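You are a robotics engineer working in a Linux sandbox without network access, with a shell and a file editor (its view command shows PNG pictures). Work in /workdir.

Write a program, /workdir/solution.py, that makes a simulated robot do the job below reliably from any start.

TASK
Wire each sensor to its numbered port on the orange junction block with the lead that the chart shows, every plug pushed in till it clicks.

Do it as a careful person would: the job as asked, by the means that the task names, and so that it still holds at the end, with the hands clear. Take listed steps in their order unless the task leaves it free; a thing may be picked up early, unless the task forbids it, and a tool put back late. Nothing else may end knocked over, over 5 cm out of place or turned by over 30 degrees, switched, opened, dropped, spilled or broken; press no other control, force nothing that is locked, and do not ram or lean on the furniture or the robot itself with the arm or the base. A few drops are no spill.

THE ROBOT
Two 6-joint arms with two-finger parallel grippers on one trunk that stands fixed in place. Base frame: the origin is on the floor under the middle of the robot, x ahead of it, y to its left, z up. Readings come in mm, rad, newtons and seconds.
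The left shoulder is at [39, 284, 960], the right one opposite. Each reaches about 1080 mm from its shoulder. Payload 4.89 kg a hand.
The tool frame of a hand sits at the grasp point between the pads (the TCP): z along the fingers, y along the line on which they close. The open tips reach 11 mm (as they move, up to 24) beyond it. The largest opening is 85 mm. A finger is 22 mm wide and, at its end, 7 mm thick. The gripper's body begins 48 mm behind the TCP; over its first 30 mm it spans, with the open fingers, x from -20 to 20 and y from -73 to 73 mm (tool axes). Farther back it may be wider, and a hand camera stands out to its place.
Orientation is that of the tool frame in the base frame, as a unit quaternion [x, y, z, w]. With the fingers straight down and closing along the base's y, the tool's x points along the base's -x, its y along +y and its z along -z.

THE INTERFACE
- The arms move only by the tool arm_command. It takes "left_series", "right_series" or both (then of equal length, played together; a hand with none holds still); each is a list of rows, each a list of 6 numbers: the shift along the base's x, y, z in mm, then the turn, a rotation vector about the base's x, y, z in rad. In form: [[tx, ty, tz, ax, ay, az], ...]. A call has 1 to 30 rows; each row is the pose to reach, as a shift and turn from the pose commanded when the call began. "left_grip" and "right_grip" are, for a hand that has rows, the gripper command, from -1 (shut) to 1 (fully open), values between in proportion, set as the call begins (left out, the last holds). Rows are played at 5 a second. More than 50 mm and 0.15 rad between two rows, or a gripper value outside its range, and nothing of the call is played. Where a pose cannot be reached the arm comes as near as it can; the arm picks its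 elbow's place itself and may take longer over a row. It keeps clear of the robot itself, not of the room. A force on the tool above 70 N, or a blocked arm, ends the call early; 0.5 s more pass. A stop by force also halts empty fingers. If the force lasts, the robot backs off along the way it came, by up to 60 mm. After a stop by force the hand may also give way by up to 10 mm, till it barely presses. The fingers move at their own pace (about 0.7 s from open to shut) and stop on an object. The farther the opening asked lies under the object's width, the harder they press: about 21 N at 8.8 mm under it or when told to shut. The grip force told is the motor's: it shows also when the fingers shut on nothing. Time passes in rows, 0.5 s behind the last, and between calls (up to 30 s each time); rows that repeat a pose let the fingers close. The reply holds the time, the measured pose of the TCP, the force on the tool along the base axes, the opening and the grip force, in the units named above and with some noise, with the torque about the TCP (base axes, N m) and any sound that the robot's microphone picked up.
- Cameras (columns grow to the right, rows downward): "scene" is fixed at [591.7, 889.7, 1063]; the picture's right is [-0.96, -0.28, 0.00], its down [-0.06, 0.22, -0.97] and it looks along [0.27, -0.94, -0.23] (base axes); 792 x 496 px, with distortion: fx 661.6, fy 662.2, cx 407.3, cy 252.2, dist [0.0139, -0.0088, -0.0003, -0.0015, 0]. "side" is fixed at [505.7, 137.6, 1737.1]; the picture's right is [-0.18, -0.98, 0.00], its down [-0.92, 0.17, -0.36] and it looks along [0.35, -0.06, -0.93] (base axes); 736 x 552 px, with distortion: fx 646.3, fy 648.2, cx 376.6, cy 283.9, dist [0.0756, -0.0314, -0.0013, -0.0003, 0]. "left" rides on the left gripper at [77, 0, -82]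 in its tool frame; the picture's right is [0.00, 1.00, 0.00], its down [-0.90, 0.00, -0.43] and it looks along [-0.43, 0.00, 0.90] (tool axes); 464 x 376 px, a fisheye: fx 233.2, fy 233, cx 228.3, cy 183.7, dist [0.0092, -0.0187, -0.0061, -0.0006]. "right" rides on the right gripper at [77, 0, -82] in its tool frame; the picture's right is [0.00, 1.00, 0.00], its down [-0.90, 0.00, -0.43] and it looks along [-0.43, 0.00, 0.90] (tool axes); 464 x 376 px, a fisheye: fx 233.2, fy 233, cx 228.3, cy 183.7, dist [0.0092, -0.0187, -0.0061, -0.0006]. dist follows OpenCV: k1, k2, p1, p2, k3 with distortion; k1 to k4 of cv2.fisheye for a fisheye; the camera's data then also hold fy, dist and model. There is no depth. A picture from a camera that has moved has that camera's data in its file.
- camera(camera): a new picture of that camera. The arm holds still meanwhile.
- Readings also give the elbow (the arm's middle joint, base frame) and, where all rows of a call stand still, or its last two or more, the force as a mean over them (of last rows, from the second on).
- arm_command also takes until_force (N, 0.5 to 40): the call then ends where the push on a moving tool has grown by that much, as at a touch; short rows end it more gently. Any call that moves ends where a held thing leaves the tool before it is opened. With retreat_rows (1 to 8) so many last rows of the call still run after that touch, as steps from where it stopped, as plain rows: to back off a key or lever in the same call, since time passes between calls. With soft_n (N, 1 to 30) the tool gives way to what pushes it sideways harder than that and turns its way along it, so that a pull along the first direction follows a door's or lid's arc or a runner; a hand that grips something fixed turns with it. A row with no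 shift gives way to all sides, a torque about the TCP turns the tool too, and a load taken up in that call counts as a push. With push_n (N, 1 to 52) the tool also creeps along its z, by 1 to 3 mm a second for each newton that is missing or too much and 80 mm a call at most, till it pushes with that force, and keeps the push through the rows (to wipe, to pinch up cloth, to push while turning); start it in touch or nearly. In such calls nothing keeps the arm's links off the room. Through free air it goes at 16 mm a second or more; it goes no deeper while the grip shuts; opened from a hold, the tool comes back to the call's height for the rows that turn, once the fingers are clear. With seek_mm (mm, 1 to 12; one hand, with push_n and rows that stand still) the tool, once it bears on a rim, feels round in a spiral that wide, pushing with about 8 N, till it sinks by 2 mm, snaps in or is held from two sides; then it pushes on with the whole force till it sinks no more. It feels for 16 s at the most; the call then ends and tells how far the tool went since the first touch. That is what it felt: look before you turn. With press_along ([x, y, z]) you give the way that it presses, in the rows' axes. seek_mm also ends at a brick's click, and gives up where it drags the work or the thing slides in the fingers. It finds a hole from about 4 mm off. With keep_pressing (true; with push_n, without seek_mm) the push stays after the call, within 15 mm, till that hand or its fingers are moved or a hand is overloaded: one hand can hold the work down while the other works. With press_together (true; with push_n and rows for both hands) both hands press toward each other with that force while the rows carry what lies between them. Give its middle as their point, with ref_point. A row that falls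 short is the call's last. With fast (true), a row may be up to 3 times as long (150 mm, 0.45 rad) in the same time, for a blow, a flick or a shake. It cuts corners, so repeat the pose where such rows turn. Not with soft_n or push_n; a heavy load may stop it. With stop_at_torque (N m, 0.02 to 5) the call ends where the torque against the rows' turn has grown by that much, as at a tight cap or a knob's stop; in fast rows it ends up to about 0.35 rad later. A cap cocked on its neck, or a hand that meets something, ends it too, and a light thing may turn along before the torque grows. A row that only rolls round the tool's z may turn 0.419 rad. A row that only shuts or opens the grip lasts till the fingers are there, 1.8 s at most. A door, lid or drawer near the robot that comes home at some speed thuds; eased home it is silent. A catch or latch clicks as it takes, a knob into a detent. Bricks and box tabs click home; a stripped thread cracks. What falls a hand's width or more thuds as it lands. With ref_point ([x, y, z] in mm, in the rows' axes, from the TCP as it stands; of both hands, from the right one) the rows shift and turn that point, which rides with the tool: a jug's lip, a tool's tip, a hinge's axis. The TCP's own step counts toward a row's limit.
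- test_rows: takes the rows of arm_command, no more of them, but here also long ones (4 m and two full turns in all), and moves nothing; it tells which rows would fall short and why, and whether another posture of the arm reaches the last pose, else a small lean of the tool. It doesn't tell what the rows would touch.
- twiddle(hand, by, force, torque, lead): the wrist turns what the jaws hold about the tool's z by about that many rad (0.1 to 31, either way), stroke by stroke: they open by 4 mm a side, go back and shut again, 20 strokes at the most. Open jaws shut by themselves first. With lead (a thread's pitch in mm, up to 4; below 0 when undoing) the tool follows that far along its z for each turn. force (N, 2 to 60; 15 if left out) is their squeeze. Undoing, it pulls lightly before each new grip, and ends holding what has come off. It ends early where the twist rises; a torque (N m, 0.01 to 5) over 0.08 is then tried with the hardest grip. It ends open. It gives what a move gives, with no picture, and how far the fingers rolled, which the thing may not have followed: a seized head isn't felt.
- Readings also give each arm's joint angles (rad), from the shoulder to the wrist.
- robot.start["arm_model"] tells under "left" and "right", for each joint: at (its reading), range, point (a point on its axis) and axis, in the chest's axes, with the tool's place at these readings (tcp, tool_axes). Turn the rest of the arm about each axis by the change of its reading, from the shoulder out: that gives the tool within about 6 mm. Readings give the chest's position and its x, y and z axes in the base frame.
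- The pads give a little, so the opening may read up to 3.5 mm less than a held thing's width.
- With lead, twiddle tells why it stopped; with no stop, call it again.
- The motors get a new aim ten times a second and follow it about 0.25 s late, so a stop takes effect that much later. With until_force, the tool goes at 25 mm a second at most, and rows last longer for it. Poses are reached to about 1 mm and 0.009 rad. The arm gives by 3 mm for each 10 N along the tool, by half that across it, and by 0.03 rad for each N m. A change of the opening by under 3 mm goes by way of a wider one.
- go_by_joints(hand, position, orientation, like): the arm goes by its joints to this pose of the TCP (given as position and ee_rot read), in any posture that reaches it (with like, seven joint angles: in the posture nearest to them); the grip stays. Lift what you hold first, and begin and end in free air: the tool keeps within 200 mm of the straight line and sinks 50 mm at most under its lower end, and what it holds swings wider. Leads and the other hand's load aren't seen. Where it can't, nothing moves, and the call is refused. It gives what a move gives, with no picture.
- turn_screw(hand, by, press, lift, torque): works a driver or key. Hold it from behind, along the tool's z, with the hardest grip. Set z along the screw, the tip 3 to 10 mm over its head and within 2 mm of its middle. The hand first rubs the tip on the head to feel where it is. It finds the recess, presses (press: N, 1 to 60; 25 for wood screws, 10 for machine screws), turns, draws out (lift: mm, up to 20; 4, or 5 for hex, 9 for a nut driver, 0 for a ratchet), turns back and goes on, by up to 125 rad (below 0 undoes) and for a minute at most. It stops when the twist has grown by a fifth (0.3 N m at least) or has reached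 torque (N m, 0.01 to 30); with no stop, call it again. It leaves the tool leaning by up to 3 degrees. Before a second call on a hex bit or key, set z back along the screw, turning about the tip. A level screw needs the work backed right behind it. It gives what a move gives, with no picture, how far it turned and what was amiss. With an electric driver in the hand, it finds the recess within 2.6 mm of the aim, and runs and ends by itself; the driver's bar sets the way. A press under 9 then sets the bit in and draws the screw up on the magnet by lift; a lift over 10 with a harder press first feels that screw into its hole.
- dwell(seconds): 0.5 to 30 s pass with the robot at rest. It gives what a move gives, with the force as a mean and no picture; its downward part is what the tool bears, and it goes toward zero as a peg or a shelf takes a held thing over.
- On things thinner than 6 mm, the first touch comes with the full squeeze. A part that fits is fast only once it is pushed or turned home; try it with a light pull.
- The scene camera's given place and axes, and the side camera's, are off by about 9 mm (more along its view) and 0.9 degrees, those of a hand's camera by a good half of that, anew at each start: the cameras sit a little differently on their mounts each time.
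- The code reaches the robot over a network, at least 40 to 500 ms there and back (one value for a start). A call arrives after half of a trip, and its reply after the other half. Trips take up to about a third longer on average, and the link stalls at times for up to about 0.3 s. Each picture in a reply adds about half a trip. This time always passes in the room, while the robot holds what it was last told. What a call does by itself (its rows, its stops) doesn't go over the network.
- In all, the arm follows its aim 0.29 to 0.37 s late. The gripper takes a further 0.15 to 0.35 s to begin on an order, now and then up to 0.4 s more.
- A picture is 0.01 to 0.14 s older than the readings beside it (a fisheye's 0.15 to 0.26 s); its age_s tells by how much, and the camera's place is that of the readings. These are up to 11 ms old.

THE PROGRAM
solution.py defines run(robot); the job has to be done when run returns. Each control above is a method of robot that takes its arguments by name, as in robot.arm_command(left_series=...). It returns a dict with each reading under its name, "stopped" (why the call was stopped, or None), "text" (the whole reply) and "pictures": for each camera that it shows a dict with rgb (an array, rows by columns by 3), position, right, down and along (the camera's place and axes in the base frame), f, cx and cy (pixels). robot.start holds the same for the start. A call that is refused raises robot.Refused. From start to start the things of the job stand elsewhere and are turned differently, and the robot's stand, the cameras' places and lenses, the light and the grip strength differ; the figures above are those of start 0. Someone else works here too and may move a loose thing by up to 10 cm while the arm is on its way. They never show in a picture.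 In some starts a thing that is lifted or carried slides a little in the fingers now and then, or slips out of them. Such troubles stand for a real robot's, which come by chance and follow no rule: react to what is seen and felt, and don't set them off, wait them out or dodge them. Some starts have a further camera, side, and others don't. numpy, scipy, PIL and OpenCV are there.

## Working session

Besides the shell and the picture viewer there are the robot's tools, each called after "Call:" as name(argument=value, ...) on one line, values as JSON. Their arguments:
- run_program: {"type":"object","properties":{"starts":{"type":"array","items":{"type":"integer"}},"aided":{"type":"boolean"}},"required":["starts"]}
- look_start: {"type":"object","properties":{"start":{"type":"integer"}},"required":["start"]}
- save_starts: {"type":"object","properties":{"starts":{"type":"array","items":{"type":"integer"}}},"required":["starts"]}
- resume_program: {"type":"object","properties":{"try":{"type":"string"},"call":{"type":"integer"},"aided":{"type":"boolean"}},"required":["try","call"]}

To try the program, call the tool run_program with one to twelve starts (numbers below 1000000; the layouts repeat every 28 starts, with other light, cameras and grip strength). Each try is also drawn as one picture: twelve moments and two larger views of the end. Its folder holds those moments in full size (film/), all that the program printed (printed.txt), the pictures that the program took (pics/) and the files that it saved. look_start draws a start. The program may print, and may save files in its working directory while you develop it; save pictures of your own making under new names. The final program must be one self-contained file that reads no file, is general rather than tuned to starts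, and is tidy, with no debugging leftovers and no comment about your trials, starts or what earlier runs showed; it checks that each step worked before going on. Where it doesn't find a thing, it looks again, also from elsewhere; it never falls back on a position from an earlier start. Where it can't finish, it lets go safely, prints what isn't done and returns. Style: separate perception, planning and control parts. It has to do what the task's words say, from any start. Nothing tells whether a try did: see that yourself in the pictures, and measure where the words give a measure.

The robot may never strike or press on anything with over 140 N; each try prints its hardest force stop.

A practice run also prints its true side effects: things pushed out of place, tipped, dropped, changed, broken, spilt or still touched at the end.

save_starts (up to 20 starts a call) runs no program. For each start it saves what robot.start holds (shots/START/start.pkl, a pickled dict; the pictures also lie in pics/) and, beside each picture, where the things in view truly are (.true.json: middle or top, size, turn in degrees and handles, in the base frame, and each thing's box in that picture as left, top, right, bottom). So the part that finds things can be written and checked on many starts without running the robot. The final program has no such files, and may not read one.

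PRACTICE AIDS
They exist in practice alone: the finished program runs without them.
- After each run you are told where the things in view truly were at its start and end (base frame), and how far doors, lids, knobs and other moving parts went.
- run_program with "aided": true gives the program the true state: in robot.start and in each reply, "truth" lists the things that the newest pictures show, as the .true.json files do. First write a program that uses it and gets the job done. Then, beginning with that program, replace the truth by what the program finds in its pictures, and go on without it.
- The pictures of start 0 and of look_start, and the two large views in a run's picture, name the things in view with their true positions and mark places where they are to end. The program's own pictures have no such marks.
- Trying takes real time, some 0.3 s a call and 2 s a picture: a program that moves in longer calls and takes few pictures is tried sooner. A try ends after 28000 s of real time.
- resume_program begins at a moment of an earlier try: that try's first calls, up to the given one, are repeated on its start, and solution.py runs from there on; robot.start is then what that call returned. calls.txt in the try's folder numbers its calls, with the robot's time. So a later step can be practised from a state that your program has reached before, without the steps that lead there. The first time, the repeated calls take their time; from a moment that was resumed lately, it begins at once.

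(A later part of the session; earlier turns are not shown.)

```bash
cd /workdir; cat src/30_kin.py; sed -n 1,330p src/32_plan.py
```

```text
# ======================================================================================
# Planning
# ======================================================================================

class Kinematics:
    """Reach and roll limits of one arm, in the elbow-up posture that it starts in."""

    SIDE_OFFSET, WRIST_LINK, WRIST_RADIUS, HAND_LENGTH = 134.0, 100.0, 46.0, 242.0
    LONGEST_STRETCH = 811.0
    ROLL_LIMIT = 2.98

    def __init__(self, side, start):
        self.sign = -OUTWARD[side]
        self.root = np.add(start["chest position"], start["arm_model"][side]["point"][0])

    def wrist(self, place, z):
        """The wrist's centre, the direction of the link before it, and the arm plane's normal."""
        centre = place - self.HAND_LENGTH * z
        x, y, _ = centre - self.root
        heading = np.arctan2(y, x) - self.sign * np.arcsin(min(1.0, self.SIDE_OFFSET / np.hypot(x, y)))
        across = np.array([-np.sin(heading), np.cos(heading), 0.0])
        return centre, unit(np.cross(z, across)), across

    def underside(self, pose):
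        """Points on the underside of the wrist's housings, whose touches the tool's force sensor does not feel."""
        centre, link, across = self.wrist(pose.place, pose.axes[:, 2])
        knee = centre - self.WRIST_LINK * link
        middles = np.array([centre, knee - 30 * link, *(knee - self.sign * aside * across for aside in (0, 55, 110, 160))])
        return joined(middles[:, None] + self.WRIST_RADIUS * unit(joined([np.zeros(3), ring_points([1.0], 6)]) - UP))

    def spare_reach(self, place, z):
        centre, link, across = self.wrist(place, z)
        span = centre - self.WRIST_LINK * link - self.root
        return self.LONGEST_STRETCH - np.linalg.norm(span - across * (span @ across))

    def roll(self, pose):
        x, _, z = pose.axes.T
        _, link, _ = self.wrist(pose.place, z)
        return np.arctan2(np.cross(x, link) @ z, -link @ x)

    def reaches(self, pose):
        z = pose.axes[:, 2]
        if self.spare_reach(pose.place, z) < 0:
            return False
        _, _, across = self.wrist(pose.place, z)
        return abs(z @ across) < 0.95 and abs(self.roll(pose)) < self.ROLL_LIMIT

    def drawn_in(self, place, z):
        """The place itself, or the first one toward the shoulder that the arm reaches."""
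        while self.spare_reach(place, z) < -0.5:
            place = place + unit(level(self.root - place + self.HAND_LENGTH * z))
        return place

    def between(self, start, end, share):
        """A pose on the straight way, rolled round the side that the last joint allows."""
        z = unit((1 - share) * start.axes[:, 2] + share * end.axes[:, 2])
        place = self.drawn_in((1 - share) * start.place + share * end.place, z)
        roll = np.clip((1 - share) * self.roll(start) + share * self.roll(end), -3.03, 3.03)
        return Pose(place, turn(roll * z) @ frame(z, -self.wrist(place, z)[1]))

    def path(self, start, goals, step, step_angle):
        """Poses through the goals that lie at most a step and a step angle apart."""
        poses = []
        for goal in goals:
            count = max(1, int(np.ceil(np.linalg.norm(goal.place - start.place) / step)))
            for _ in range(6):
                leg = [self.between(start, goal, i / count) for i in range(count + 1)]
                excess = max(max(np.linalg.norm(b.place - a.place) / step,
                                 np.linalg.norm(turn_between(a.axes, b.axes)) / step_angle)
                             for a, b in zip(leg, leg[1:]))
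                if excess <= 1.02:
                    break
                count = int(np.ceil(count * excess))
            poses += leg[1:]
            start = poses[-1]
        return poses


def camera_pose(camera_place, heading, lean):
    """The hand's pose with its camera at a place, the fingers leaning from straight down toward a heading."""
    heading = unit(level(heading))
    axes = frame(np.sin(lean) * heading - np.cos(lean) * UP, -heading)
    return Pose(camera_place - axes @ CAMERA_PLACE, axes)


def aimed_pose(target, heading, slant, distance):
    """The hand's pose that shows a target clear of the fingers, along a sight line slanted from the vertical."""
    heading = unit(level(heading))
    sight = np.sin(slant) * heading - np.cos(slant) * UP
    return camera_pose(target - distance * sight, heading, slant - 0.25)


# ---- Grips ---------------------------------------------------------------------------

def both_ways(*sizes):
    return (0.0, *(sign * size for size in sizes for sign in (-1, 1)))


@dataclass
class GripStyle:
    """What a grip may be like: its distance from the plug's tip and the angle between fingers and plug
    (each the best first), its turn about the plug, its turn about the vertical, and how far the fingers
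    nudge the plug sideways before they land."""
    spots: tuple
    pitches: tuple
    rolls: tuple = both_ways(0.08, 0.13)
    yaws: tuple = both_ways(*np.arange(1, 9) / 10)
    nudges: tuple = both_ways(9.0, 14.0)

    def choices(self):
        """Rows of cost, pitch, roll, yaw, nudge, distance from the tip and room beside the plug, the cheapest first."""
        turns = {*product(self.rolls, self.yaws, [0.0]), *product(self.rolls[:3], self.yaws[:7], self.nudges)}
        return sorted((1.7 * abs(pitch - self.pitches[0]) / np.ptp(self.pitches) + 2 * abs(roll) + 5 * abs(yaw)
                       + 0.5 * np.sqrt(abs(nudge)) + 0.1 * abs(spot - self.spots[0]) + 0.15 * (6 - margin),
                       pitch, roll, yaw, nudge, spot, margin)
                      for pitch, (roll, yaw, nudge), spot, margin in product(self.pitches, turns, self.spots, (6, 3)))


FOR_PLUGGING = GripStyle((GRIP_SPOT, 29.0, 38.0), (0.79, 0.96, 1.12))
FOR_LIFTING = GripStyle((GRIP_SPOT, 39.0, 25.0, 17.0), (1.55, 1.25, 1.85, 0.96, 2.2, 0.7))


@dataclass
class Grip:
    """`way` is the last poses of the open hand, `held` the plug as it will lie in the tool frame."""
    side: str
    plug: Plug
    from_tip: float
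    way: list
    opening: float
    held: Plug
    cost: float = 0.0


def radius_at(from_tip):
    return PLUG_RADIUS if from_tip < BODY_END else CABLE_RADIUS


def housing_tops(bench, spacing):
    return joined(plane_grid(box.pose.shifted(box.half[2] * UP),
                             *(np.linspace(-half, half, int(2 * half / spacing) + 2) for half in box.half[:2]))
                  for box in bench.housings)


def panel_tops(bench):
    """Points on top of the housings and of the plugs that are seated in them."""
    return joined([housing_tops(bench, 20), *(plug.point(np.array([BODY_END, 70.0])) for plug in bench.seated)])


def lift_over(things, points):
    """How far points have to be raised to pass well over things."""
    pairs = cKDTree(level(things)).sparse_distance_matrix(cKDTree(level(points)), 22.0, output_type="ndarray")
    return (things[pairs["i"], 2] - points[pairs["j"], 2] + 15).max(initial=0.0)


class Obstacles:
    """What a hand at a plug has to keep clear of (housings, other plugs, the chart) or had better not touch (cables)."""

    def __init__(self, bench, target, from_tip=GRIP_SPOT):
        self.bench, self.tops = bench, panel_tops(bench)
        rings = [plug.rings(np.arange(4.0, 70 if plug in bench.seated else 50, 5), 6.5)
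                 for plug in bench.plugs if plug is not target]
        own = cable_points(plug.cable for plug in bench.plugs if plug.colour == target.colour)
        cables = [cable_points(plug.cable for plug in bench.plugs if plug.colour != target.colour),
                  own[np.linalg.norm(np.cross(own - target.middle, target.axis), axis=1) > 9]]
        self.solid, self.cables = (points[np.linalg.norm(level(points - target.point(from_tip)), axis=1) < 200]
                                   for points in (joined([*rings, housing_tops(bench, 4)]), joined(cables)))

    def allow(self, arm, pose):
        """Whether an arm reaches a pose with its wrist clear of the panel."""
        return arm.reaches(pose) and lift_over(self.tops, arm.underside(pose)) == 0

    def room(self, pose, opening):
        """The least distance of the fingertips, and of the rest of the hand, from anything solid."""
        boxes, local = hand_boxes(opening), pose.from_base(self.solid)
        distances = [box.distance(local).min(initial=50.0) for box in boxes]
        corners = pose.to_base(np.vstack([box.corners() for box in boxes]))
        chart = self.bench.chart.board.distance(corners).min() - 4
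        table = corners[16:, 2].min() - self.bench.panel.table_height
        return min(distances[:2]), min(*distances[2:], chart, table)

    def cable_in_the_way(self, pose, opening):
        """About how many millimetres of cable the hand meets as it comes down to a pose."""
        lowered = pose.from_base(self.cables[:, None] - np.outer([0.0, 15.0, 35.0, 60.0, 90.0], UP))
        return 2 * np.any([box.distance(lowered) < 2 for box in hand_boxes(opening)], axis=(0, 2)).sum()

    def cable_between(self, pose, opening, heights):
        """About how many millimetres of cable lie, at some heights, over where the fingertips land and close."""
        sweep = Box(Pose((FINGER_TIP - 19) * UP, np.eye(3)), np.array([PAD_HALF_WIDTH, opening / 2 + 7.4, 19]))
        lowered = pose.from_base(self.cables[:, None] - np.outer(heights, UP))
        return 2 * ramp(sweep.distance(lowered).min(axis=1), 4.0, 1.0).sum()

    def camera_caught(self, pose):
        """How likely the camera, which is a hook on its stalk, dips under a cable as the hand comes down to a pose."""
        offsets = self.cables - pose.to_base(CAMERA_BODY)
        return (ramp(offsets[:, 2], 5.0, 20.0) * ramp(np.linalg.norm(level(offsets), axis=1), 50.0, 25.0)).max(initial=0.0)

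    def cable_cost(self, pose, opening):
        """The cost of the cables that a hand would pinch, close round, brush or hook as it comes down to a pose."""
        return (min(10.0, 1.5 * self.cable_between(pose, opening, (-CABLE_RADIUS, 15.0)))
                + min(6.0, 0.3 * self.cable_between(pose, opening - 15, (50.0, 80.0, 110.0)))
                + min(5.0, 0.035 * self.cable_in_the_way(pose, opening)) + 3 * self.camera_caught(pose))


def grip_pose(plug, table_height, opening, pitch, roll, yaw, from_tip):
    """A pose that takes a plug with the lower corners of the pads, the fingers at `pitch` to its axis.

    With a yaw the closing fingers turn the plug by that much. Also gives how far the corners reach past the
    plug's axis, and the plug as it will lie in the tool frame."""
    axis = turn(yaw * UP) @ plug.axis
    down = turn(roll * axis) @ frame(axis, -UP)[:, 0]
    axes = frame(np.cos(pitch) * axis + np.sin(pitch) * down, axis)
    spot, radius = plug.point(from_tip), radius_at(from_tip)
    lowest = table_height + 0.1 * radius + (opening / 2 + 7) * abs(axes[2, 1])
    bite = min(15.0 - radius, (spot[2] - lowest) / -down[2])
    corner = np.array([-PAD_HALF_WIDTH * np.sign(np.cos(pitch)), 0.0, FINGER_TIP])
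    contact = corner - bite * (down @ axes) + np.clip(-bite / np.tan(2 * pitch), -9, 9) * (axis @ axes)
    held = Plug(plug.colour, contact + (from_tip - PLUG_LENGTH / 2) * (axis @ axes), axis @ axes)
    return Pose(spot - axes @ contact, axes), bite, held


def best_grip(plug, style, bench, arms, dearest):
    """The cheapest grip on a plug that one of the arms reaches with room for its hand, or None."""
    radius, obstacles, best = radius_at(style.spots[0]), Obstacles(bench, plug, style.spots[0]), None
    for cost, pitch, roll, yaw, nudge, spot, margin in style.choices():
        if cost >= dearest:
            break
        opening = round(2 * (PLUG_RADIUS / np.cos(yaw) + 9 * abs(np.tan(yaw)) + margin))
        pose, bite, held = grip_pose(plug, bench.panel.table_height, opening, pitch, roll, yaw, spot)
        aside, over_cable = nudge * level(pose.axes[:, 1]), 2.3 * CABLE_RADIUS * UP
        way = [pose.shifted(by) for by in (over_cable, over_cable + aside + 2.5 * unit(aside), aside)] if nudge else [pose]
        sides = [side for side, arm in arms.items()
                 if bite > 0.55 * radius and arm.reaches(pose.shifted(50 * UP)) and obstacles.allow(arm, way[-1])]
        if not sides:
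            continue
        tips, rest = np.min([obstacles.room(each, opening) for each in way[::2]], axis=0)
        if tips < 1 or rest < 3:
            continue
        cost += (0.5 * max(0.0, radius - 1 - bite) + 0.3 * max(0.0, 5 - tips) + 0.15 * max(0.0, 10 - rest)
                 + obstacles.cable_cost(way[-1], opening))
        if cost < dearest:
            best, dearest = Grip(nearest_side(sides, pose), plug, spot, way, opening, held, cost), cost
    return best


def nearest_side(sides, pose):
    return max(sides, key=lambda side: OUTWARD[side] * pose.to_base(-200 * UP)[1])


def is_fenced(plug, place, bench):
    """Whether lifting a lead at a place would draw it up through the loop of another one."""
    for wire in bench.chart.wires:
        lead = bench.ends_of(wire.colour)
        if (lead and wire.colour != plug.colour and area_distance(lead, place)[0] < 3
                and passes_under(plug, lead, 4.0 if bench.open_sockets(wire) else -3.0)):
            return True
    return False


def plug_grip(plug, style, bench, arms, dearest):
    """The cheapest grip of a style on a loose plug, or None."""
    return None if is_fenced(plug, plug.middle, bench) else best_grip(plug, style, bench, arms, dearest)


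def cable_grip(plug, best_length, bench, arms, dearest, cost_per_mm=0.03, for_mate=False):
    """The cheapest grip on a plug's cable near a length from that plug (or from its mate), or None.

    The grip's plug is a stand-in: it lies where the plug would be if the cable ran straight from the fingers."""
    lengths = TRACE_STEP * np.arange(len(plug.cable))
    lengths, sign = (CABLE_LENGTH - lengths, -1) if for_mate else (lengths, 1)
    best = None
    for i in sorted(range(2, len(lengths) - 1), key=lambda i: abs(lengths[i] - best_length)):
        place, axis = plug.cable[i], sign * unit(plug.cable[i - 1] - plug.cable[i + 1])
        extra = 1.5 + cost_per_mm * abs(lengths[i] - best_length)
        if extra < dearest and abs(axis[2]) < 0.8 and not (plug in bench.loose and is_fenced(plug, place, bench)):
            stand_in = Plug(plug.colour, place + (lengths[i] + PLUG_LENGTH / 2) * axis, axis)
            style = GripStyle((PLUG_LENGTH + lengths[i],), FOR_LIFTING.pitches, both_ways(0.3, 0.6), both_ways(0.3, 0.6), ())
            grip = best_grip(stand_in, style, bench, arms, min(dearest - extra, 6.0))
            if grip:
                grip.cost += extra
                best, dearest = grip, grip.cost
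    return best


def lifting_grip(plug, bench, arms):
    """The cheapest grip, on a loose plug or on its cable, that will do to lay it down elsewhere, or None."""
    grip = plug_grip(plug, FOR_LIFTING, bench, arms, 8.0)
    return (cable_grip(plug, 0.0, bench, arms, grip.cost if grip else 12.0) or grip
            or best_grip(plug, FOR_LIFTING, bench, arms, 25.0))


# ---- Carrying ------------------------------------------------------------------------

def holding_pose(held, tip, axis, beyond):
    """The hand's pose that puts the held plug's tip at a place, along an axis, with the fingers toward `beyond`."""
    axes = frame(axis, beyond) @ frame(held.axis, np.cross(held.axis, LEFTWARD)).T
    return Pose(tip - axes @ held.tip, axes)


def plugging_pose(held, tip, heading):
    return holding_pose(held, tip, -UP, heading)


def carrying_pose(held, tip, heading, arm):
    """The most upright pose in reach with the held plug's tip at a place. Its cable then falls toward the heading."""
    plugging = plugging_pose(held, tip, heading)
    for angle in np.arange(angle_between(plugging.axes[:, 2], -UP), 0.0, -0.15):
        pose = plugging.turned(angle * np.cross(UP, heading), tip)
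        if arm.reaches(pose.shifted(80 * UP)):
            return pose
    return plugging


def usual_hold(colour):
    return Plug(colour, np.array([-6.0, 0.0, 16.0]), unit([1, 0, 1]))


def plugging_heading(held, plug, bench, arm):
    """The best heading for a hand that holds a plug in its seat, or None if the arm cannot do that."""
    obstacles, choices = Obstacles(bench, plug), []
    for swing in np.arange(-7, 8) * 0.13:
        heading = turn(swing * UP) @ bench.panel.away
        pose = plugging_pose(held, plug.tip, heading)
        low, high, higher = (arm.reaches(pose.shifted(rise * UP + 10 * heading)) for rise in (-5, 75, 140))
        if low and high:
            room = min(obstacles.room(pose, RELEASE_OPENING)[1], 15.0)
            if room > 1:
                brushed = min(1.0, 0.01 * obstacles.cable_in_the_way(pose, RELEASE_OPENING))
                choices.append((abs(swing) - 0.1 * room + brushed + 1.5 * obstacles.camera_caught(pose) - higher, heading))
    return min(choices, key=lambda choice: choice[0])[1] if choices else None


def tethered(place, colour, from_tip, bench):
    """A place for a spot of a lead, drawn toward the lead's seated end as far as the cable between them needs."""
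    longest = SLACK_SHARE * (CABLE_LENGTH - max(0.0, from_tip - PLUG_LENGTH))
    for plug in bench.seated_of(colour):
        span = place - plug.point(PLUG_LENGTH)
        allowed = np.sqrt(max(0.0, longest ** 2 - span[2] ** 2))
        place = place - unit(level(span)) * max(0.0, np.linalg.norm(level(span)) - allowed)
    return place


def clear_way(goals, bench, arm, held=None):
    """Poses along a way, raised so that the wrist, the hand and a held plug pass over the panel and the other leads."""
    poses = [goals[0], *arm.path(goals[0], goals[1:], 25.0, 0.12)]
    cables = [plug.cable if not held or plug.colour != held.colour else plug.cable[:14 * (plug in bench.seated)]
              for plug in bench.plugs]
    tops = panel_tops(bench)
    things = joined([tops, *cables])
    if held:
        hand = joined([held.tip * min(1.0, 60 / np.linalg.norm(held.tip)), hand_points(2 * PLUG_RADIUS)])
    else:
        hand = hand_points(FULL_OPENING)
    lifts = [max(lift_over(things, pose.to_base(hand)), lift_over(tops, arm.underside(pose))) for pose in poses]
    apart = np.abs(np.subtract.outer(*[np.arange(len(poses))] * 2))
    lifts = np.max(lifts - 20 * np.maximum(apart - 1, 0), axis=1)
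    return [pose.shifted(lift * UP) for pose, lift in zip(poses, lifts)]


def rounding_depth(plug, bench):
    """How far from the panel a loose plug has to pass, so that its cable comes out from under the wired loops."""
    return max((bench.panel.block.from_base(joined(end.cable for end in loop))[:, 1].max() + 40
                for loop in bench.loops if passes_under(plug, loop, 4.0)), default=0.0)


def carrying_way(held, grip, hand, socket, heading, bench, arm):
    """A way from the table to above a socket. It keeps low, so that the rest of the lead is not thrown over,
    and passes between the panel and the lead's own cable, so that this gets no curl."""
    block, plug = bench.panel.block, held.to_base(hand)
    start, end = block.from_base(plug.tip), block.from_base(socket)
    height = 55.0 if bench.seated_of(held.colour) else 25.0
    best_depth = max(start[1], 150.0) if plug.axis @ (socket - plug.tip) > 0 else start[1] - 110
    if any((block.from_base(mate.middle)[0] - start[0]) * (end[0] - block.from_base(mate.middle)[0]) > 0
           for mate in bench.seated_of(held.colour)):
        best_depth = 170.0
    least_depth = rounding_depth(grip.plug, bench)
    outward = np.clip(least_depth - max(start[1], 0.0), 0.0, 40.0) * bench.panel.away
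    choices = []
    for depth in np.unique(np.maximum(np.arange(0.0, 201, 40), least_depth)):
        tips = [tethered(block.to_base(np.array([start[0] + share * (end[0] - start[0]), depth, height])),
                         held.colour, 0.0, bench) for share in (0.35, 0.85)]
        way = clear_way([hand.shifted(max(20.0, 15 - start[2]) * UP + outward),
                         *(carrying_pose(held, tip, bench.panel.away, arm) for tip in tips),
                         plugging_pose(held, socket + (height + 5) * UP, heading)], bench, arm, held)
        choices.append((max(pose.place[2] for pose in way) + 0.25 * abs(depth - best_depth), way))
    return min(choices, key=lambda choice: choice[0])[1]


def laying_spots(now, from_tip, socket, bench):
    """Places to lay a plug that is held at some distance from its tip, with their costs, the cheapest first."""
    block, slack = bench.panel.block, ramp(from_tip, 75, 135)
    across, depth, swing = np.mgrid[-420:421:20, 70:236:15, 0:6.2:0.35].reshape(3, -1)
    middles = block.to_base(np.column_stack([across, depth, np.full_like(depth, PLUG_RADIUS - SOCKET_HEIGHT)]))
    axes = np.column_stack([np.cos(swing), np.sin(swing), 0 * swing]) @ block.axes.T
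    others = [plug for plug in bench.plugs if plug.colour != now.colour]
    things = cKDTree(level(joined([bench.panel.sockets, *(plug.cable for plug in others),
                                   *(plug.point(np.arange(0.0, PLUG_LENGTH, 5)) for plug in bench.plugs)])))
    space = np.min([things.query(level(middles + length * axes))[0] for length in (-30, 0, 25)], axis=0)
    costs = 0.2 * np.maximum(0.0, 40 - space) + 0.008 * np.abs(depth - 125)
    for loop in bench.loops:
        costs += 0.15 * np.maximum(0.0, 45 - area_distance(loop, middles))
    moves = level(middles - now.middle)
    costs += 0.004 * (np.linalg.norm(moves, axis=1) + np.abs(across - block.from_base(socket)[0]))
    costs += 3 * slack * (1 + np.sum(unit(moves) * axes, axis=1)) + 0.3 * (1 - axes @ now.axis)
    for mate in bench.ends_of(now.colour):
        seated = mate in bench.seated
        pulls = level(middles - (mate.middle if seated else mate.cable[-1]))
        costs += 1.5 * (1 - slack) * (1 - np.sum(unit(pulls) * axes, axis=1))
        costs += 0.02 * np.maximum(0.0, np.abs(np.linalg.norm(pulls, axis=1) - 250) - 60)
        if seated:
            spans = np.linalg.norm(pulls + (PLUG_LENGTH / 2 - from_tip) * axes, axis=1)
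            costs += 100 * (spans > SLACK_SHARE * (CABLE_LENGTH - from_tip))
    return ((costs[i], Plug(now.colour, middles[i], axes[i])) for i in np.argsort(costs)[:1500] if costs[i] < 100)


def laying_pose(held, grip, hand, socket, bench, arms):
    """The hand's pose that lays the held plug on a free spot where it is easy to take again, or None."""
    best, lowest = None, np.inf
    for cost, plug in laying_spots(held.to_base(hand), grip.from_tip, socket, bench):
        if cost >= lowest:
            break
        flat, again = (holding_pose(hold, plug.tip, plug.axis, -UP) for hold in (held, usual_hold(held.colour)))
```

```bash
cd /workdir; sed -n 330,600p src/32_plan.py; cat src/50_arm.py
```

```text
        flat, again = (holding_pose(hold, plug.tip, plug.axis, -UP) for hold in (held, usual_hold(held.colour)))
        poses = (flat.turned(lean * bench.panel.rightward, plug.point(grip.from_tip)).shifted(25 * lean * UP)
                 for lean in (0.0, 0.25, 0.5))
        pose = next(filter(arms[grip.side].reaches, poses), None)
        cost += 4 * all(not arm.reaches(again.shifted(20 * bench.panel.away)) for arm in arms.values())
        if pose and cost < lowest:
            obstacles = Obstacles(bench, plug, (grip.from_tip + GRIP_SPOT) / 2)
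            room = min(*obstacles.room(pose, RELEASE_OPENING), *obstacles.room(again, RELEASE_OPENING))
            if room > 6 and obstacles.allow(arms[grip.side], pose):
                best, lowest = pose, cost
    return best


def drawing_way(held, grip, hand, bench, arm):
    """A way that draws a plug backward by its cable, out from under what lies on it."""
    backward = -min(grip.from_tip, 110.0) * unit(level(hand.axes @ held.axis))
    return clear_way([hand.shifted(10 * UP), hand.shifted(10 * UP + backward)], bench, arm, held)


def laying_way(held, grip, hand, goal, bench, arm):
    """A way to just above a laying pose. A plug that dangles over the panel is hoisted, any other is drawn along."""
    dangling = max(0.0, grip.from_tip - GRIP_SPOT)
    if bench.panel.block.from_base(held.to_base(hand).tip)[1] > 30:
        goals = [hand.shifted(25 * UP)]
    else:
        height = bench.panel.block.place[2] + 90 + dangling
        places = [hand.place, goal.place + dangling * level(goal.axes @ held.axis)]
        goals = [Pose(tethered(level(place) + height * UP, held.colour, grip.from_tip, bench), pose.axes)
                 for place, pose in zip(places, (hand, goal))]
    return clear_way([*goals, goal.shifted(25 * UP)], bench, arm, held)


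def flipping_way(plug, from_tip, held, hand, bench):
    """A way that swings the loop of a wired lead, held at some distance from a plug, over to the panel's front.

    It dips to the table, since the loop springs back a good deal, and comes up again, so that the cable is let go slack."""
    panel, spot = bench.panel, held.to_base(hand).point(from_tip)
    span = next(mate for mate in bench.seated_of(plug.colour) if mate is not plug).middle - plug.middle
    near, far = 0.95 * SLACK_SHARE * np.array([from_tip - PLUG_LENGTH, CABLE_LENGTH + PLUG_LENGTH - from_tip])
    share = np.clip((near ** 2 - far ** 2) / (2 * span @ span) + 0.5, -0.15, 1.15)
    hinge = plug.point(PLUG_LENGTH) + share * span
    radius = np.sqrt(max(0.0, min(near ** 2 - share ** 2 * (span @ span), far ** 2)))
    dip = np.arctan2(hinge[2] - panel.table_height - 20, radius)
    angles = np.append(np.linspace(np.arctan2((spot - hinge)[2], (spot - hinge) @ panel.away), np.pi + dip, 18), np.pi)
    places = hinge + radius * (np.outer(np.cos(angles), panel.away) + np.outer(np.sin(angles), UP))
    places += np.outer(ramp(angles - angles[0], 1.0, 0.0), spot - places[0])
    crosswise = np.copysign(1.0, hand.axes[:, 0] @ panel.rightward) * panel.rightward
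    leaning = turn_between(hand.axes, frame(turn(panel.rightward) @ -UP, crosswise))
    way = [hand.turned(share * leaning, spot).shifted(place - spot)
           for share, place in zip(ramp(angles - angles[0], 0.0, 1.6), places)]
    return [pose.shifted(max(0.0, panel.table_height + 4 - lowest_point(pose)) * UP) for pose in way]


def lowest_point(hand):
    return hand.to_base(hand_points(RELEASE_OPENING))[:, 2].min()


def sinking_way(held, hand, bench, arm):
    """A way straight down, as near to the table as the other things allow."""
    return clear_way([hand.shifted(min(0.0, bench.panel.table_height + 30 - lowest_point(hand)) * UP)], bench, arm, held)


def rising_pose(hand, panel):
    """A pose above all cables with the fingers straight down, so that none stays on them."""
    rise = max(0.0, panel.block.place[2] + FREE_HEIGHT - hand.place[2])
    return Pose(hand.place + rise * UP, frame(-UP, np.cross(hand.axes[:, 1], -UP)))


def tipped_pose(hand, tilt, panel):
    """The hand, turned about its palm to a tilt from upright: a turn about the tool's x and one about its y."""
    return hand.turned(turn_between(hand.axes, rising_pose(hand, panel).axes @ turn([*tilt, 0.0])), hand.to_base(PALM))


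def freeing_way(hand, tilt, panel):
    """A way that tips a hand with a cable on it and slackens that, by taking the camera over the sockets, then rises."""
    tipped = tipped_pose(hand, tilt, panel)
    depth = (tipped.to_base(CAMERA_BODY if tilt[1] < 0 else PALM) - panel.block.place) @ panel.away
    slack = tipped.shifted(max(0.0, panel.block.place[2] + 70 - lowest_point(tipped)) * UP - depth * panel.away)
    top = rising_pose(slack, panel)
    return [slack, Pose(top.place, slack.axes), top]


# ---- The order of the work -----------------------------------------------------------

PLUG_IN, PRESS, LAY_DOWN, FLIP = "plug in", "press again", "lay down", "flip"


@dataclass
class Step:
    action: str
    plug: Plug
    grip: Grip
    socket: np.ndarray = None

    @property
    def cost(self):
        return max(0.2 * self.grip.cost, self.grip.cost - 4) if self.action == PLUG_IN else 4 + 0.2 * self.grip.cost


@dataclass
class Effort:
    """The steps spent on a lead since its last click, and how many of the latest ones failed."""
    steps: int = 0
    failures: int = 0

    @property
    def needs_moving(self):
        return self.failures % 3 == 2


def hindrance(first, later, bench):
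    """How much the loop of a lead, once wired, would lie over a later lead, and what else speaks against this order:
    a loop behind the later lead's sockets, or that lead lying on top of the first."""
    block, plugs = bench.panel.block, bench.loose_of(later.colour)
    left, right = np.sort(block.from_base(np.array(first.sockets))[:, 0])
    depth = np.interp(right - left, [140, 200, 275, 330], [195, 170, 130, 120])

    def inside(points):
        shares = (block.from_base(joined(points))[:, :2] - [(left + right) / 2, 0]) / [(right - left) / 2 + 20, depth]
        return ramp(np.linalg.norm(shares, axis=1), 1.25, 0.9).sum()

    spanned = sum(left < block.from_base(socket)[0] < right for socket in bench.open_sockets(later))
    buried = any(passes_under(plug, plugs, 6.0) for plug in bench.loose_of(first.colour))
    return (inside(plug.middle for plug in plugs) + 0.05 * inside(plug.cable for plug in plugs),
            spanned * depth / 400 + 1.3 * buried)


def lead_costs(bench):
    """For each lead still to wire, the least hindrance among all the orders that begin with it."""
    wires = {wire.colour: wire for wire in bench.chart.wires if bench.open_sockets(wire)}
    pairs = {(a, b): np.array(hindrance(wires[a], wires[b], bench)) for a, b in permutations(wires, 2)}

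    def total(order):
        sums = [sum((pairs[a, b] for b in order[i + 1:]), np.zeros(2)) for i, a in enumerate(order)]
        return sum(min(covered, 1.0) + rest for covered, rest in sums)

    return {colour: 8 * min(total(order) for order in permutations(wires) if order[0] == colour) for colour in wires}


def socket_for(plug, wire, bench):
    """The socket that a loose plug has to take so that the bend, which its cable keeps, spans the sockets untwisted."""
    sockets = sorted(bench.open_sockets(wire), key=lambda socket: socket @ bench.panel.rightward)
    mates = [mate for mate in bench.loose_of(plug.colour) if mate is not plug]
    outline = joined([plug.cable, *(mate.cable[::-1] for mate in mates), *(mate.tip for mate in mates)]) - plug.tip
    bends_left = np.cross(outline[:-1], outline[1:])[:, 2].sum() > 0
    return sockets[-1 if bends_left else 0]


def plug_step(plug, socket, bench, arms, effort):
    """The best thing to do with a loose plug, or None: into its socket if it can be taken well, else to a better place."""
    seat = seated_plug(plug.colour, socket)
    able = {side: arm for side, arm in arms.items()
            if not effort.needs_moving and plugging_heading(usual_hold(plug.colour), seat, bench, arm) is not None}
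    grip = plug_grip(plug, FOR_PLUGGING, bench, able, 7.5)
    if grip:
        return Step(PLUG_IN, plug, grip, socket)
    grip = lifting_grip(plug, bench, arms)
    return grip and Step(LAY_DOWN, plug, grip, socket)


def pressing_step(bench, arms, efforts):
    """A step that presses a strained plug home again, or None."""
    for plug in (plug for plug in bench.strained if efforts[plug.colour].failures < 2):
        held = usual_hold(plug.colour)
        for side in sorted(arms, key=lambda side: -OUTWARD[side] * plug.middle[1]):
            heading = plugging_heading(held, plug, bench, arms[side])
            if heading is not None:
                pose = plugging_pose(held, plug.tip + 2 * UP, heading)
                return Step(PRESS, plug, Grip(side, plug, GRIP_SPOT, [pose.shifted(-35 * pose.axes[:, 2]), pose],
                                              RELEASE_OPENING, held))
    return None


def flipping_step(bench, arms, efforts):
    """A step that takes the loop of the lead just wired off the leads that it covers, or None.

    The loop is taken nearer to its outer plug, so that it ends askew and leaves the sockets between its plugs clear.
    A loop between sockets far apart is left alone: it would spring back."""
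    loop = bench.seated_of(bench.seated[-1].colour) if bench.seated else []
    if len(loop) < 2 or efforts[loop[0].colour].steps > 1:
        return None
    inner, outer = sorted(loop, key=lambda plug: np.linalg.norm(plug.middle - bench.panel.block.place))
    span = np.linalg.norm(outer.middle - inner.middle)
    if span > CABLE_LENGTH / 2 or not any(
            area_distance(loop, plug.middle)[0] < 20 or np.sum(area_distance(loop, plug.cable) < 0) > 3 for plug in bench.loose):
        return None
    grips = [(plug, cable_grip(plug, CABLE_LENGTH / 2 + share * span, bench, arms, 7.5, cost_per_mm=0.07))
             for plug, share in ((outer, -0.3), (inner, 0.3))]
    return next((Step(FLIP, plug, grip) for plug, grip in grips if grip and grip.from_tip > 0.4 * CABLE_LENGTH), None)


def fetching_step(wire, bench, arms):
    """A step that brings the unseen plug of a begun lead back by its cable, or None."""
    plug = bench.seated_of(wire.colour)[0]
    grip = cable_grip(plug, 30.0, bench, arms, 11.0, for_mate=True)
    return grip and Step(LAY_DOWN, plug, grip, bench.open_sockets(wire)[0])


def turn_cost(plug, socket, wire, bench):
    """How ill it suits to begin a lead with this plug: its mate should stay behind it, and toward the other socket."""
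    toward_other = unit(sum(wire.sockets) - 2 * socket)
    return sum(3 * ramp((plug.point(100.0) - mate.point(100.0)) @ bench.panel.away, 0, 30)
               + 6 * ramp((mate.middle - socket) @ toward_other, 20, -20)
               for mate in bench.loose_of(plug.colour) if mate is not plug)


def next_step(bench, arms, efforts):
    """The step to do next, or None. A begun lead is finished first."""
    best = pressing_step(bench, arms, efforts) or flipping_step(bench, arms, efforts)
    if best:
        return best
    costs, candidates, lowest = lead_costs(bench), [], np.inf
    for wire in (wire for wire in bench.chart.wires if bench.open_sockets(wire)):
        plugs, effort, begun = bench.loose_of(wire.colour), efforts[wire.colour], len(bench.seated_of(wire.colour))
        rank = costs[wire.colour] + 5 * max(0, effort.steps - 3) + 4 * (2 - begun - len(plugs)) - 25 * begun
        sockets = [socket_for(plug, wire, bench) for plug in plugs]
        turn_costs = [turn_cost(plug, socket, wire, bench) for plug, socket in zip(plugs, sockets)]
        for plug, socket, cost in zip(plugs, sockets, turn_costs):
            candidates.append((rank + cost - min(turn_costs) + 4 * (plug.likeness < SURE),
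                               partial(plug_step, plug, socket, bench, arms, effort)))
        if begun and not plugs:
            candidates.append((rank, partial(fetching_step, wire, bench, arms)))
    for rank, plan in sorted(candidates, key=lambda candidate: candidate[0]):
        step = plan() if rank < lowest else None
        if step and rank + step.cost < lowest:
            best, lowest = step, rank + step.cost
    return best


# ---- Places to look from -------------------------------------------------------------

def survey_poses(panel, spread, depth, height, lean):
    """Poses of both hands with their cameras to either side of the panel's middle."""
    middle = (panel.sockets.min(axis=0) + panel.sockets.max(axis=0)) / 2
    return {side: camera_pose(middle + panel.block.axes @ [-OUTWARD[side] * spread, depth, height], panel.away, lean)
            for side in SIDES}


def watching_pose(side, place, bench, arm):
    """A pose above the cables from which the free hand sees the other hand's plug from the side."""
    panel, choices = bench.panel, []
    outward, rise = -OUTWARD[side] * panel.rightward, max(85.0, panel.block.place[2] + 165 - place[2])
    for aside, behind in ((205, 95), (225, 45), (275, 60)):
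        pose = camera_pose(place + aside * outward + behind * panel.away + rise * UP,
                           (0.75 - 0.0055 * behind) * panel.away - outward, 0.8)
        choices.append(clear_way([pose], bench, arm)[0])
    return min(choices, key=lambda pose: round(pose.place[2]))


def parking_pose(side, panel):
    """A pose that leaves the table to the other hand."""
    return camera_pose(np.array([560.0, OUTWARD[side] * 480, panel.table_height + 340]), AHEAD, 0.3)


# ======================================================================================
# Control
# ======================================================================================

class Arms:
    """Moves both arms and keeps their latest readings."""

    ROWS_PER_CALL = 20
    GIVE = 0.45

    def __init__(self, robot):
        self.robot = robot
        self.readings = dict(robot.start)
        self.kinematics = {side: Kinematics(side, robot.start) for side in SIDES}
        self.sounds = []
        self.tugged = False

    def pose(self, side):
        return Pose(np.array(self.readings[f"{side}_position"], float),
                    Rotation.from_quat(self.readings[f"{side}_ee_rot"]).as_matrix())

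    def gap(self, side):
        return self.readings[f"{side}_finger_gap"]

    def squeeze(self, side):
        return self.readings[f"{side}_gripper_force"]

    def force(self, side):
        return np.array(self.readings.get(f"{side}_mean force", self.readings[f"{side}_wrist_force"]), float)

    def picture(self, side):
        return self.robot.camera(camera=side)["pictures"][side]

    def play(self, paths, openings=None, **options):
        """Play one call of poses for one hand or both. Returns why it stopped early, or None."""
        for side, path in paths.items():
            now = self.pose(side)
            options[f"{side}_series"] = [
                [*(pose.place - now.place).tolist(), *turn_between(now.axes, pose.axes).tolist()] for pose in path]
        for side, opening in (openings or {}).items():
            options[f"{side}_grip"] = min(1.0, 2.0 * opening / FULL_OPENING - 1.0)
        try:
            self.readings = self.robot.arm_command(**options)
        except self.robot.Refused as refusal:
            return f"it was refused ({refusal})"
        if self.readings.get("heard"):
            self.sounds.append(str(self.readings["heard"]))
            self.tugged |= "pop" in self.sounds[-1]
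        return self.readings["stopped"]

    def move(self, goals, openings=None, step=40.0, step_angle=0.125, **options):
        """Take each named hand through its list of poses and let it settle. Returns why it stopped, or None."""
        paths = {side: self.kinematics[side].path(self.pose(side), poses, step, step_angle)
                 for side, poses in goals.items()}
        length = max(map(len, paths.values())) + 1
        paths = {side: path + path[-1:] * (length - len(path)) for side, path in paths.items()}
        for first in range(0, length, self.ROWS_PER_CALL):
            part = {side: path[first:first + self.ROWS_PER_CALL] for side, path in paths.items()}
            stopped = self.play(part, openings if first == 0 else None, **options)
            if stopped:
                return stopped
            if any(np.linalg.norm(self.force(side)) > options.get("until_force", np.inf) + 1.5 for side in part):
                return "the force grew"
            if any(np.linalg.norm(self.pose(side).place - path[-1].place) > 8.0
                   or np.linalg.norm(turn_between(self.pose(side).axes, path[-1].axes)) > 0.022
                   for side, path in part.items()):
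                return "the arm fell short"
        return None

    def ease(self, side, poses, step=2.5, tug=2.2):
        """Move so slowly that a tug stops the hand before it pulls a plug out. Returns why it stopped, or None."""
        stopped = self.move({side: poses}, step=step, step_angle=step / 110, until_force=tug)
        if stopped:
            DEBUG("TUG", stopped[:20], self.force(side), self.pose(side).place)  # DEV
            self.tugged = True
            self.give_way(side)
        return stopped

    def give_way(self, side):
        """Follow what pulls or pushes a hand till that is slack."""
        for _ in range(5):
            if np.linalg.norm(self.force(side)) > 2.0:
                self.move({side: [self.pose(side).shifted(7 * unit(self.force(side)))]}, step=2.5, until_force=3)

    def heard(self, *words):
        return any(word in sound for word in words for sound in self.sounds)

    def relax(self, side):
        """Take back the push that a hand still exerts downward."""
        push = self.force(side)[2]
        if push > 3:
            self.play({side: [self.pose(side).shifted(self.GIVE * push * UP)] * 2})

    def grip(self, side, opening):
        """Open or close the fingers. A jolt halts them, so the order may have to be given again."""
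        for rise in (0.0, 1.0, 1.0):
            if not self.play({side: [self.pose(side).shifted(rise * UP)] * 3}, {side: opening}):
                return
```

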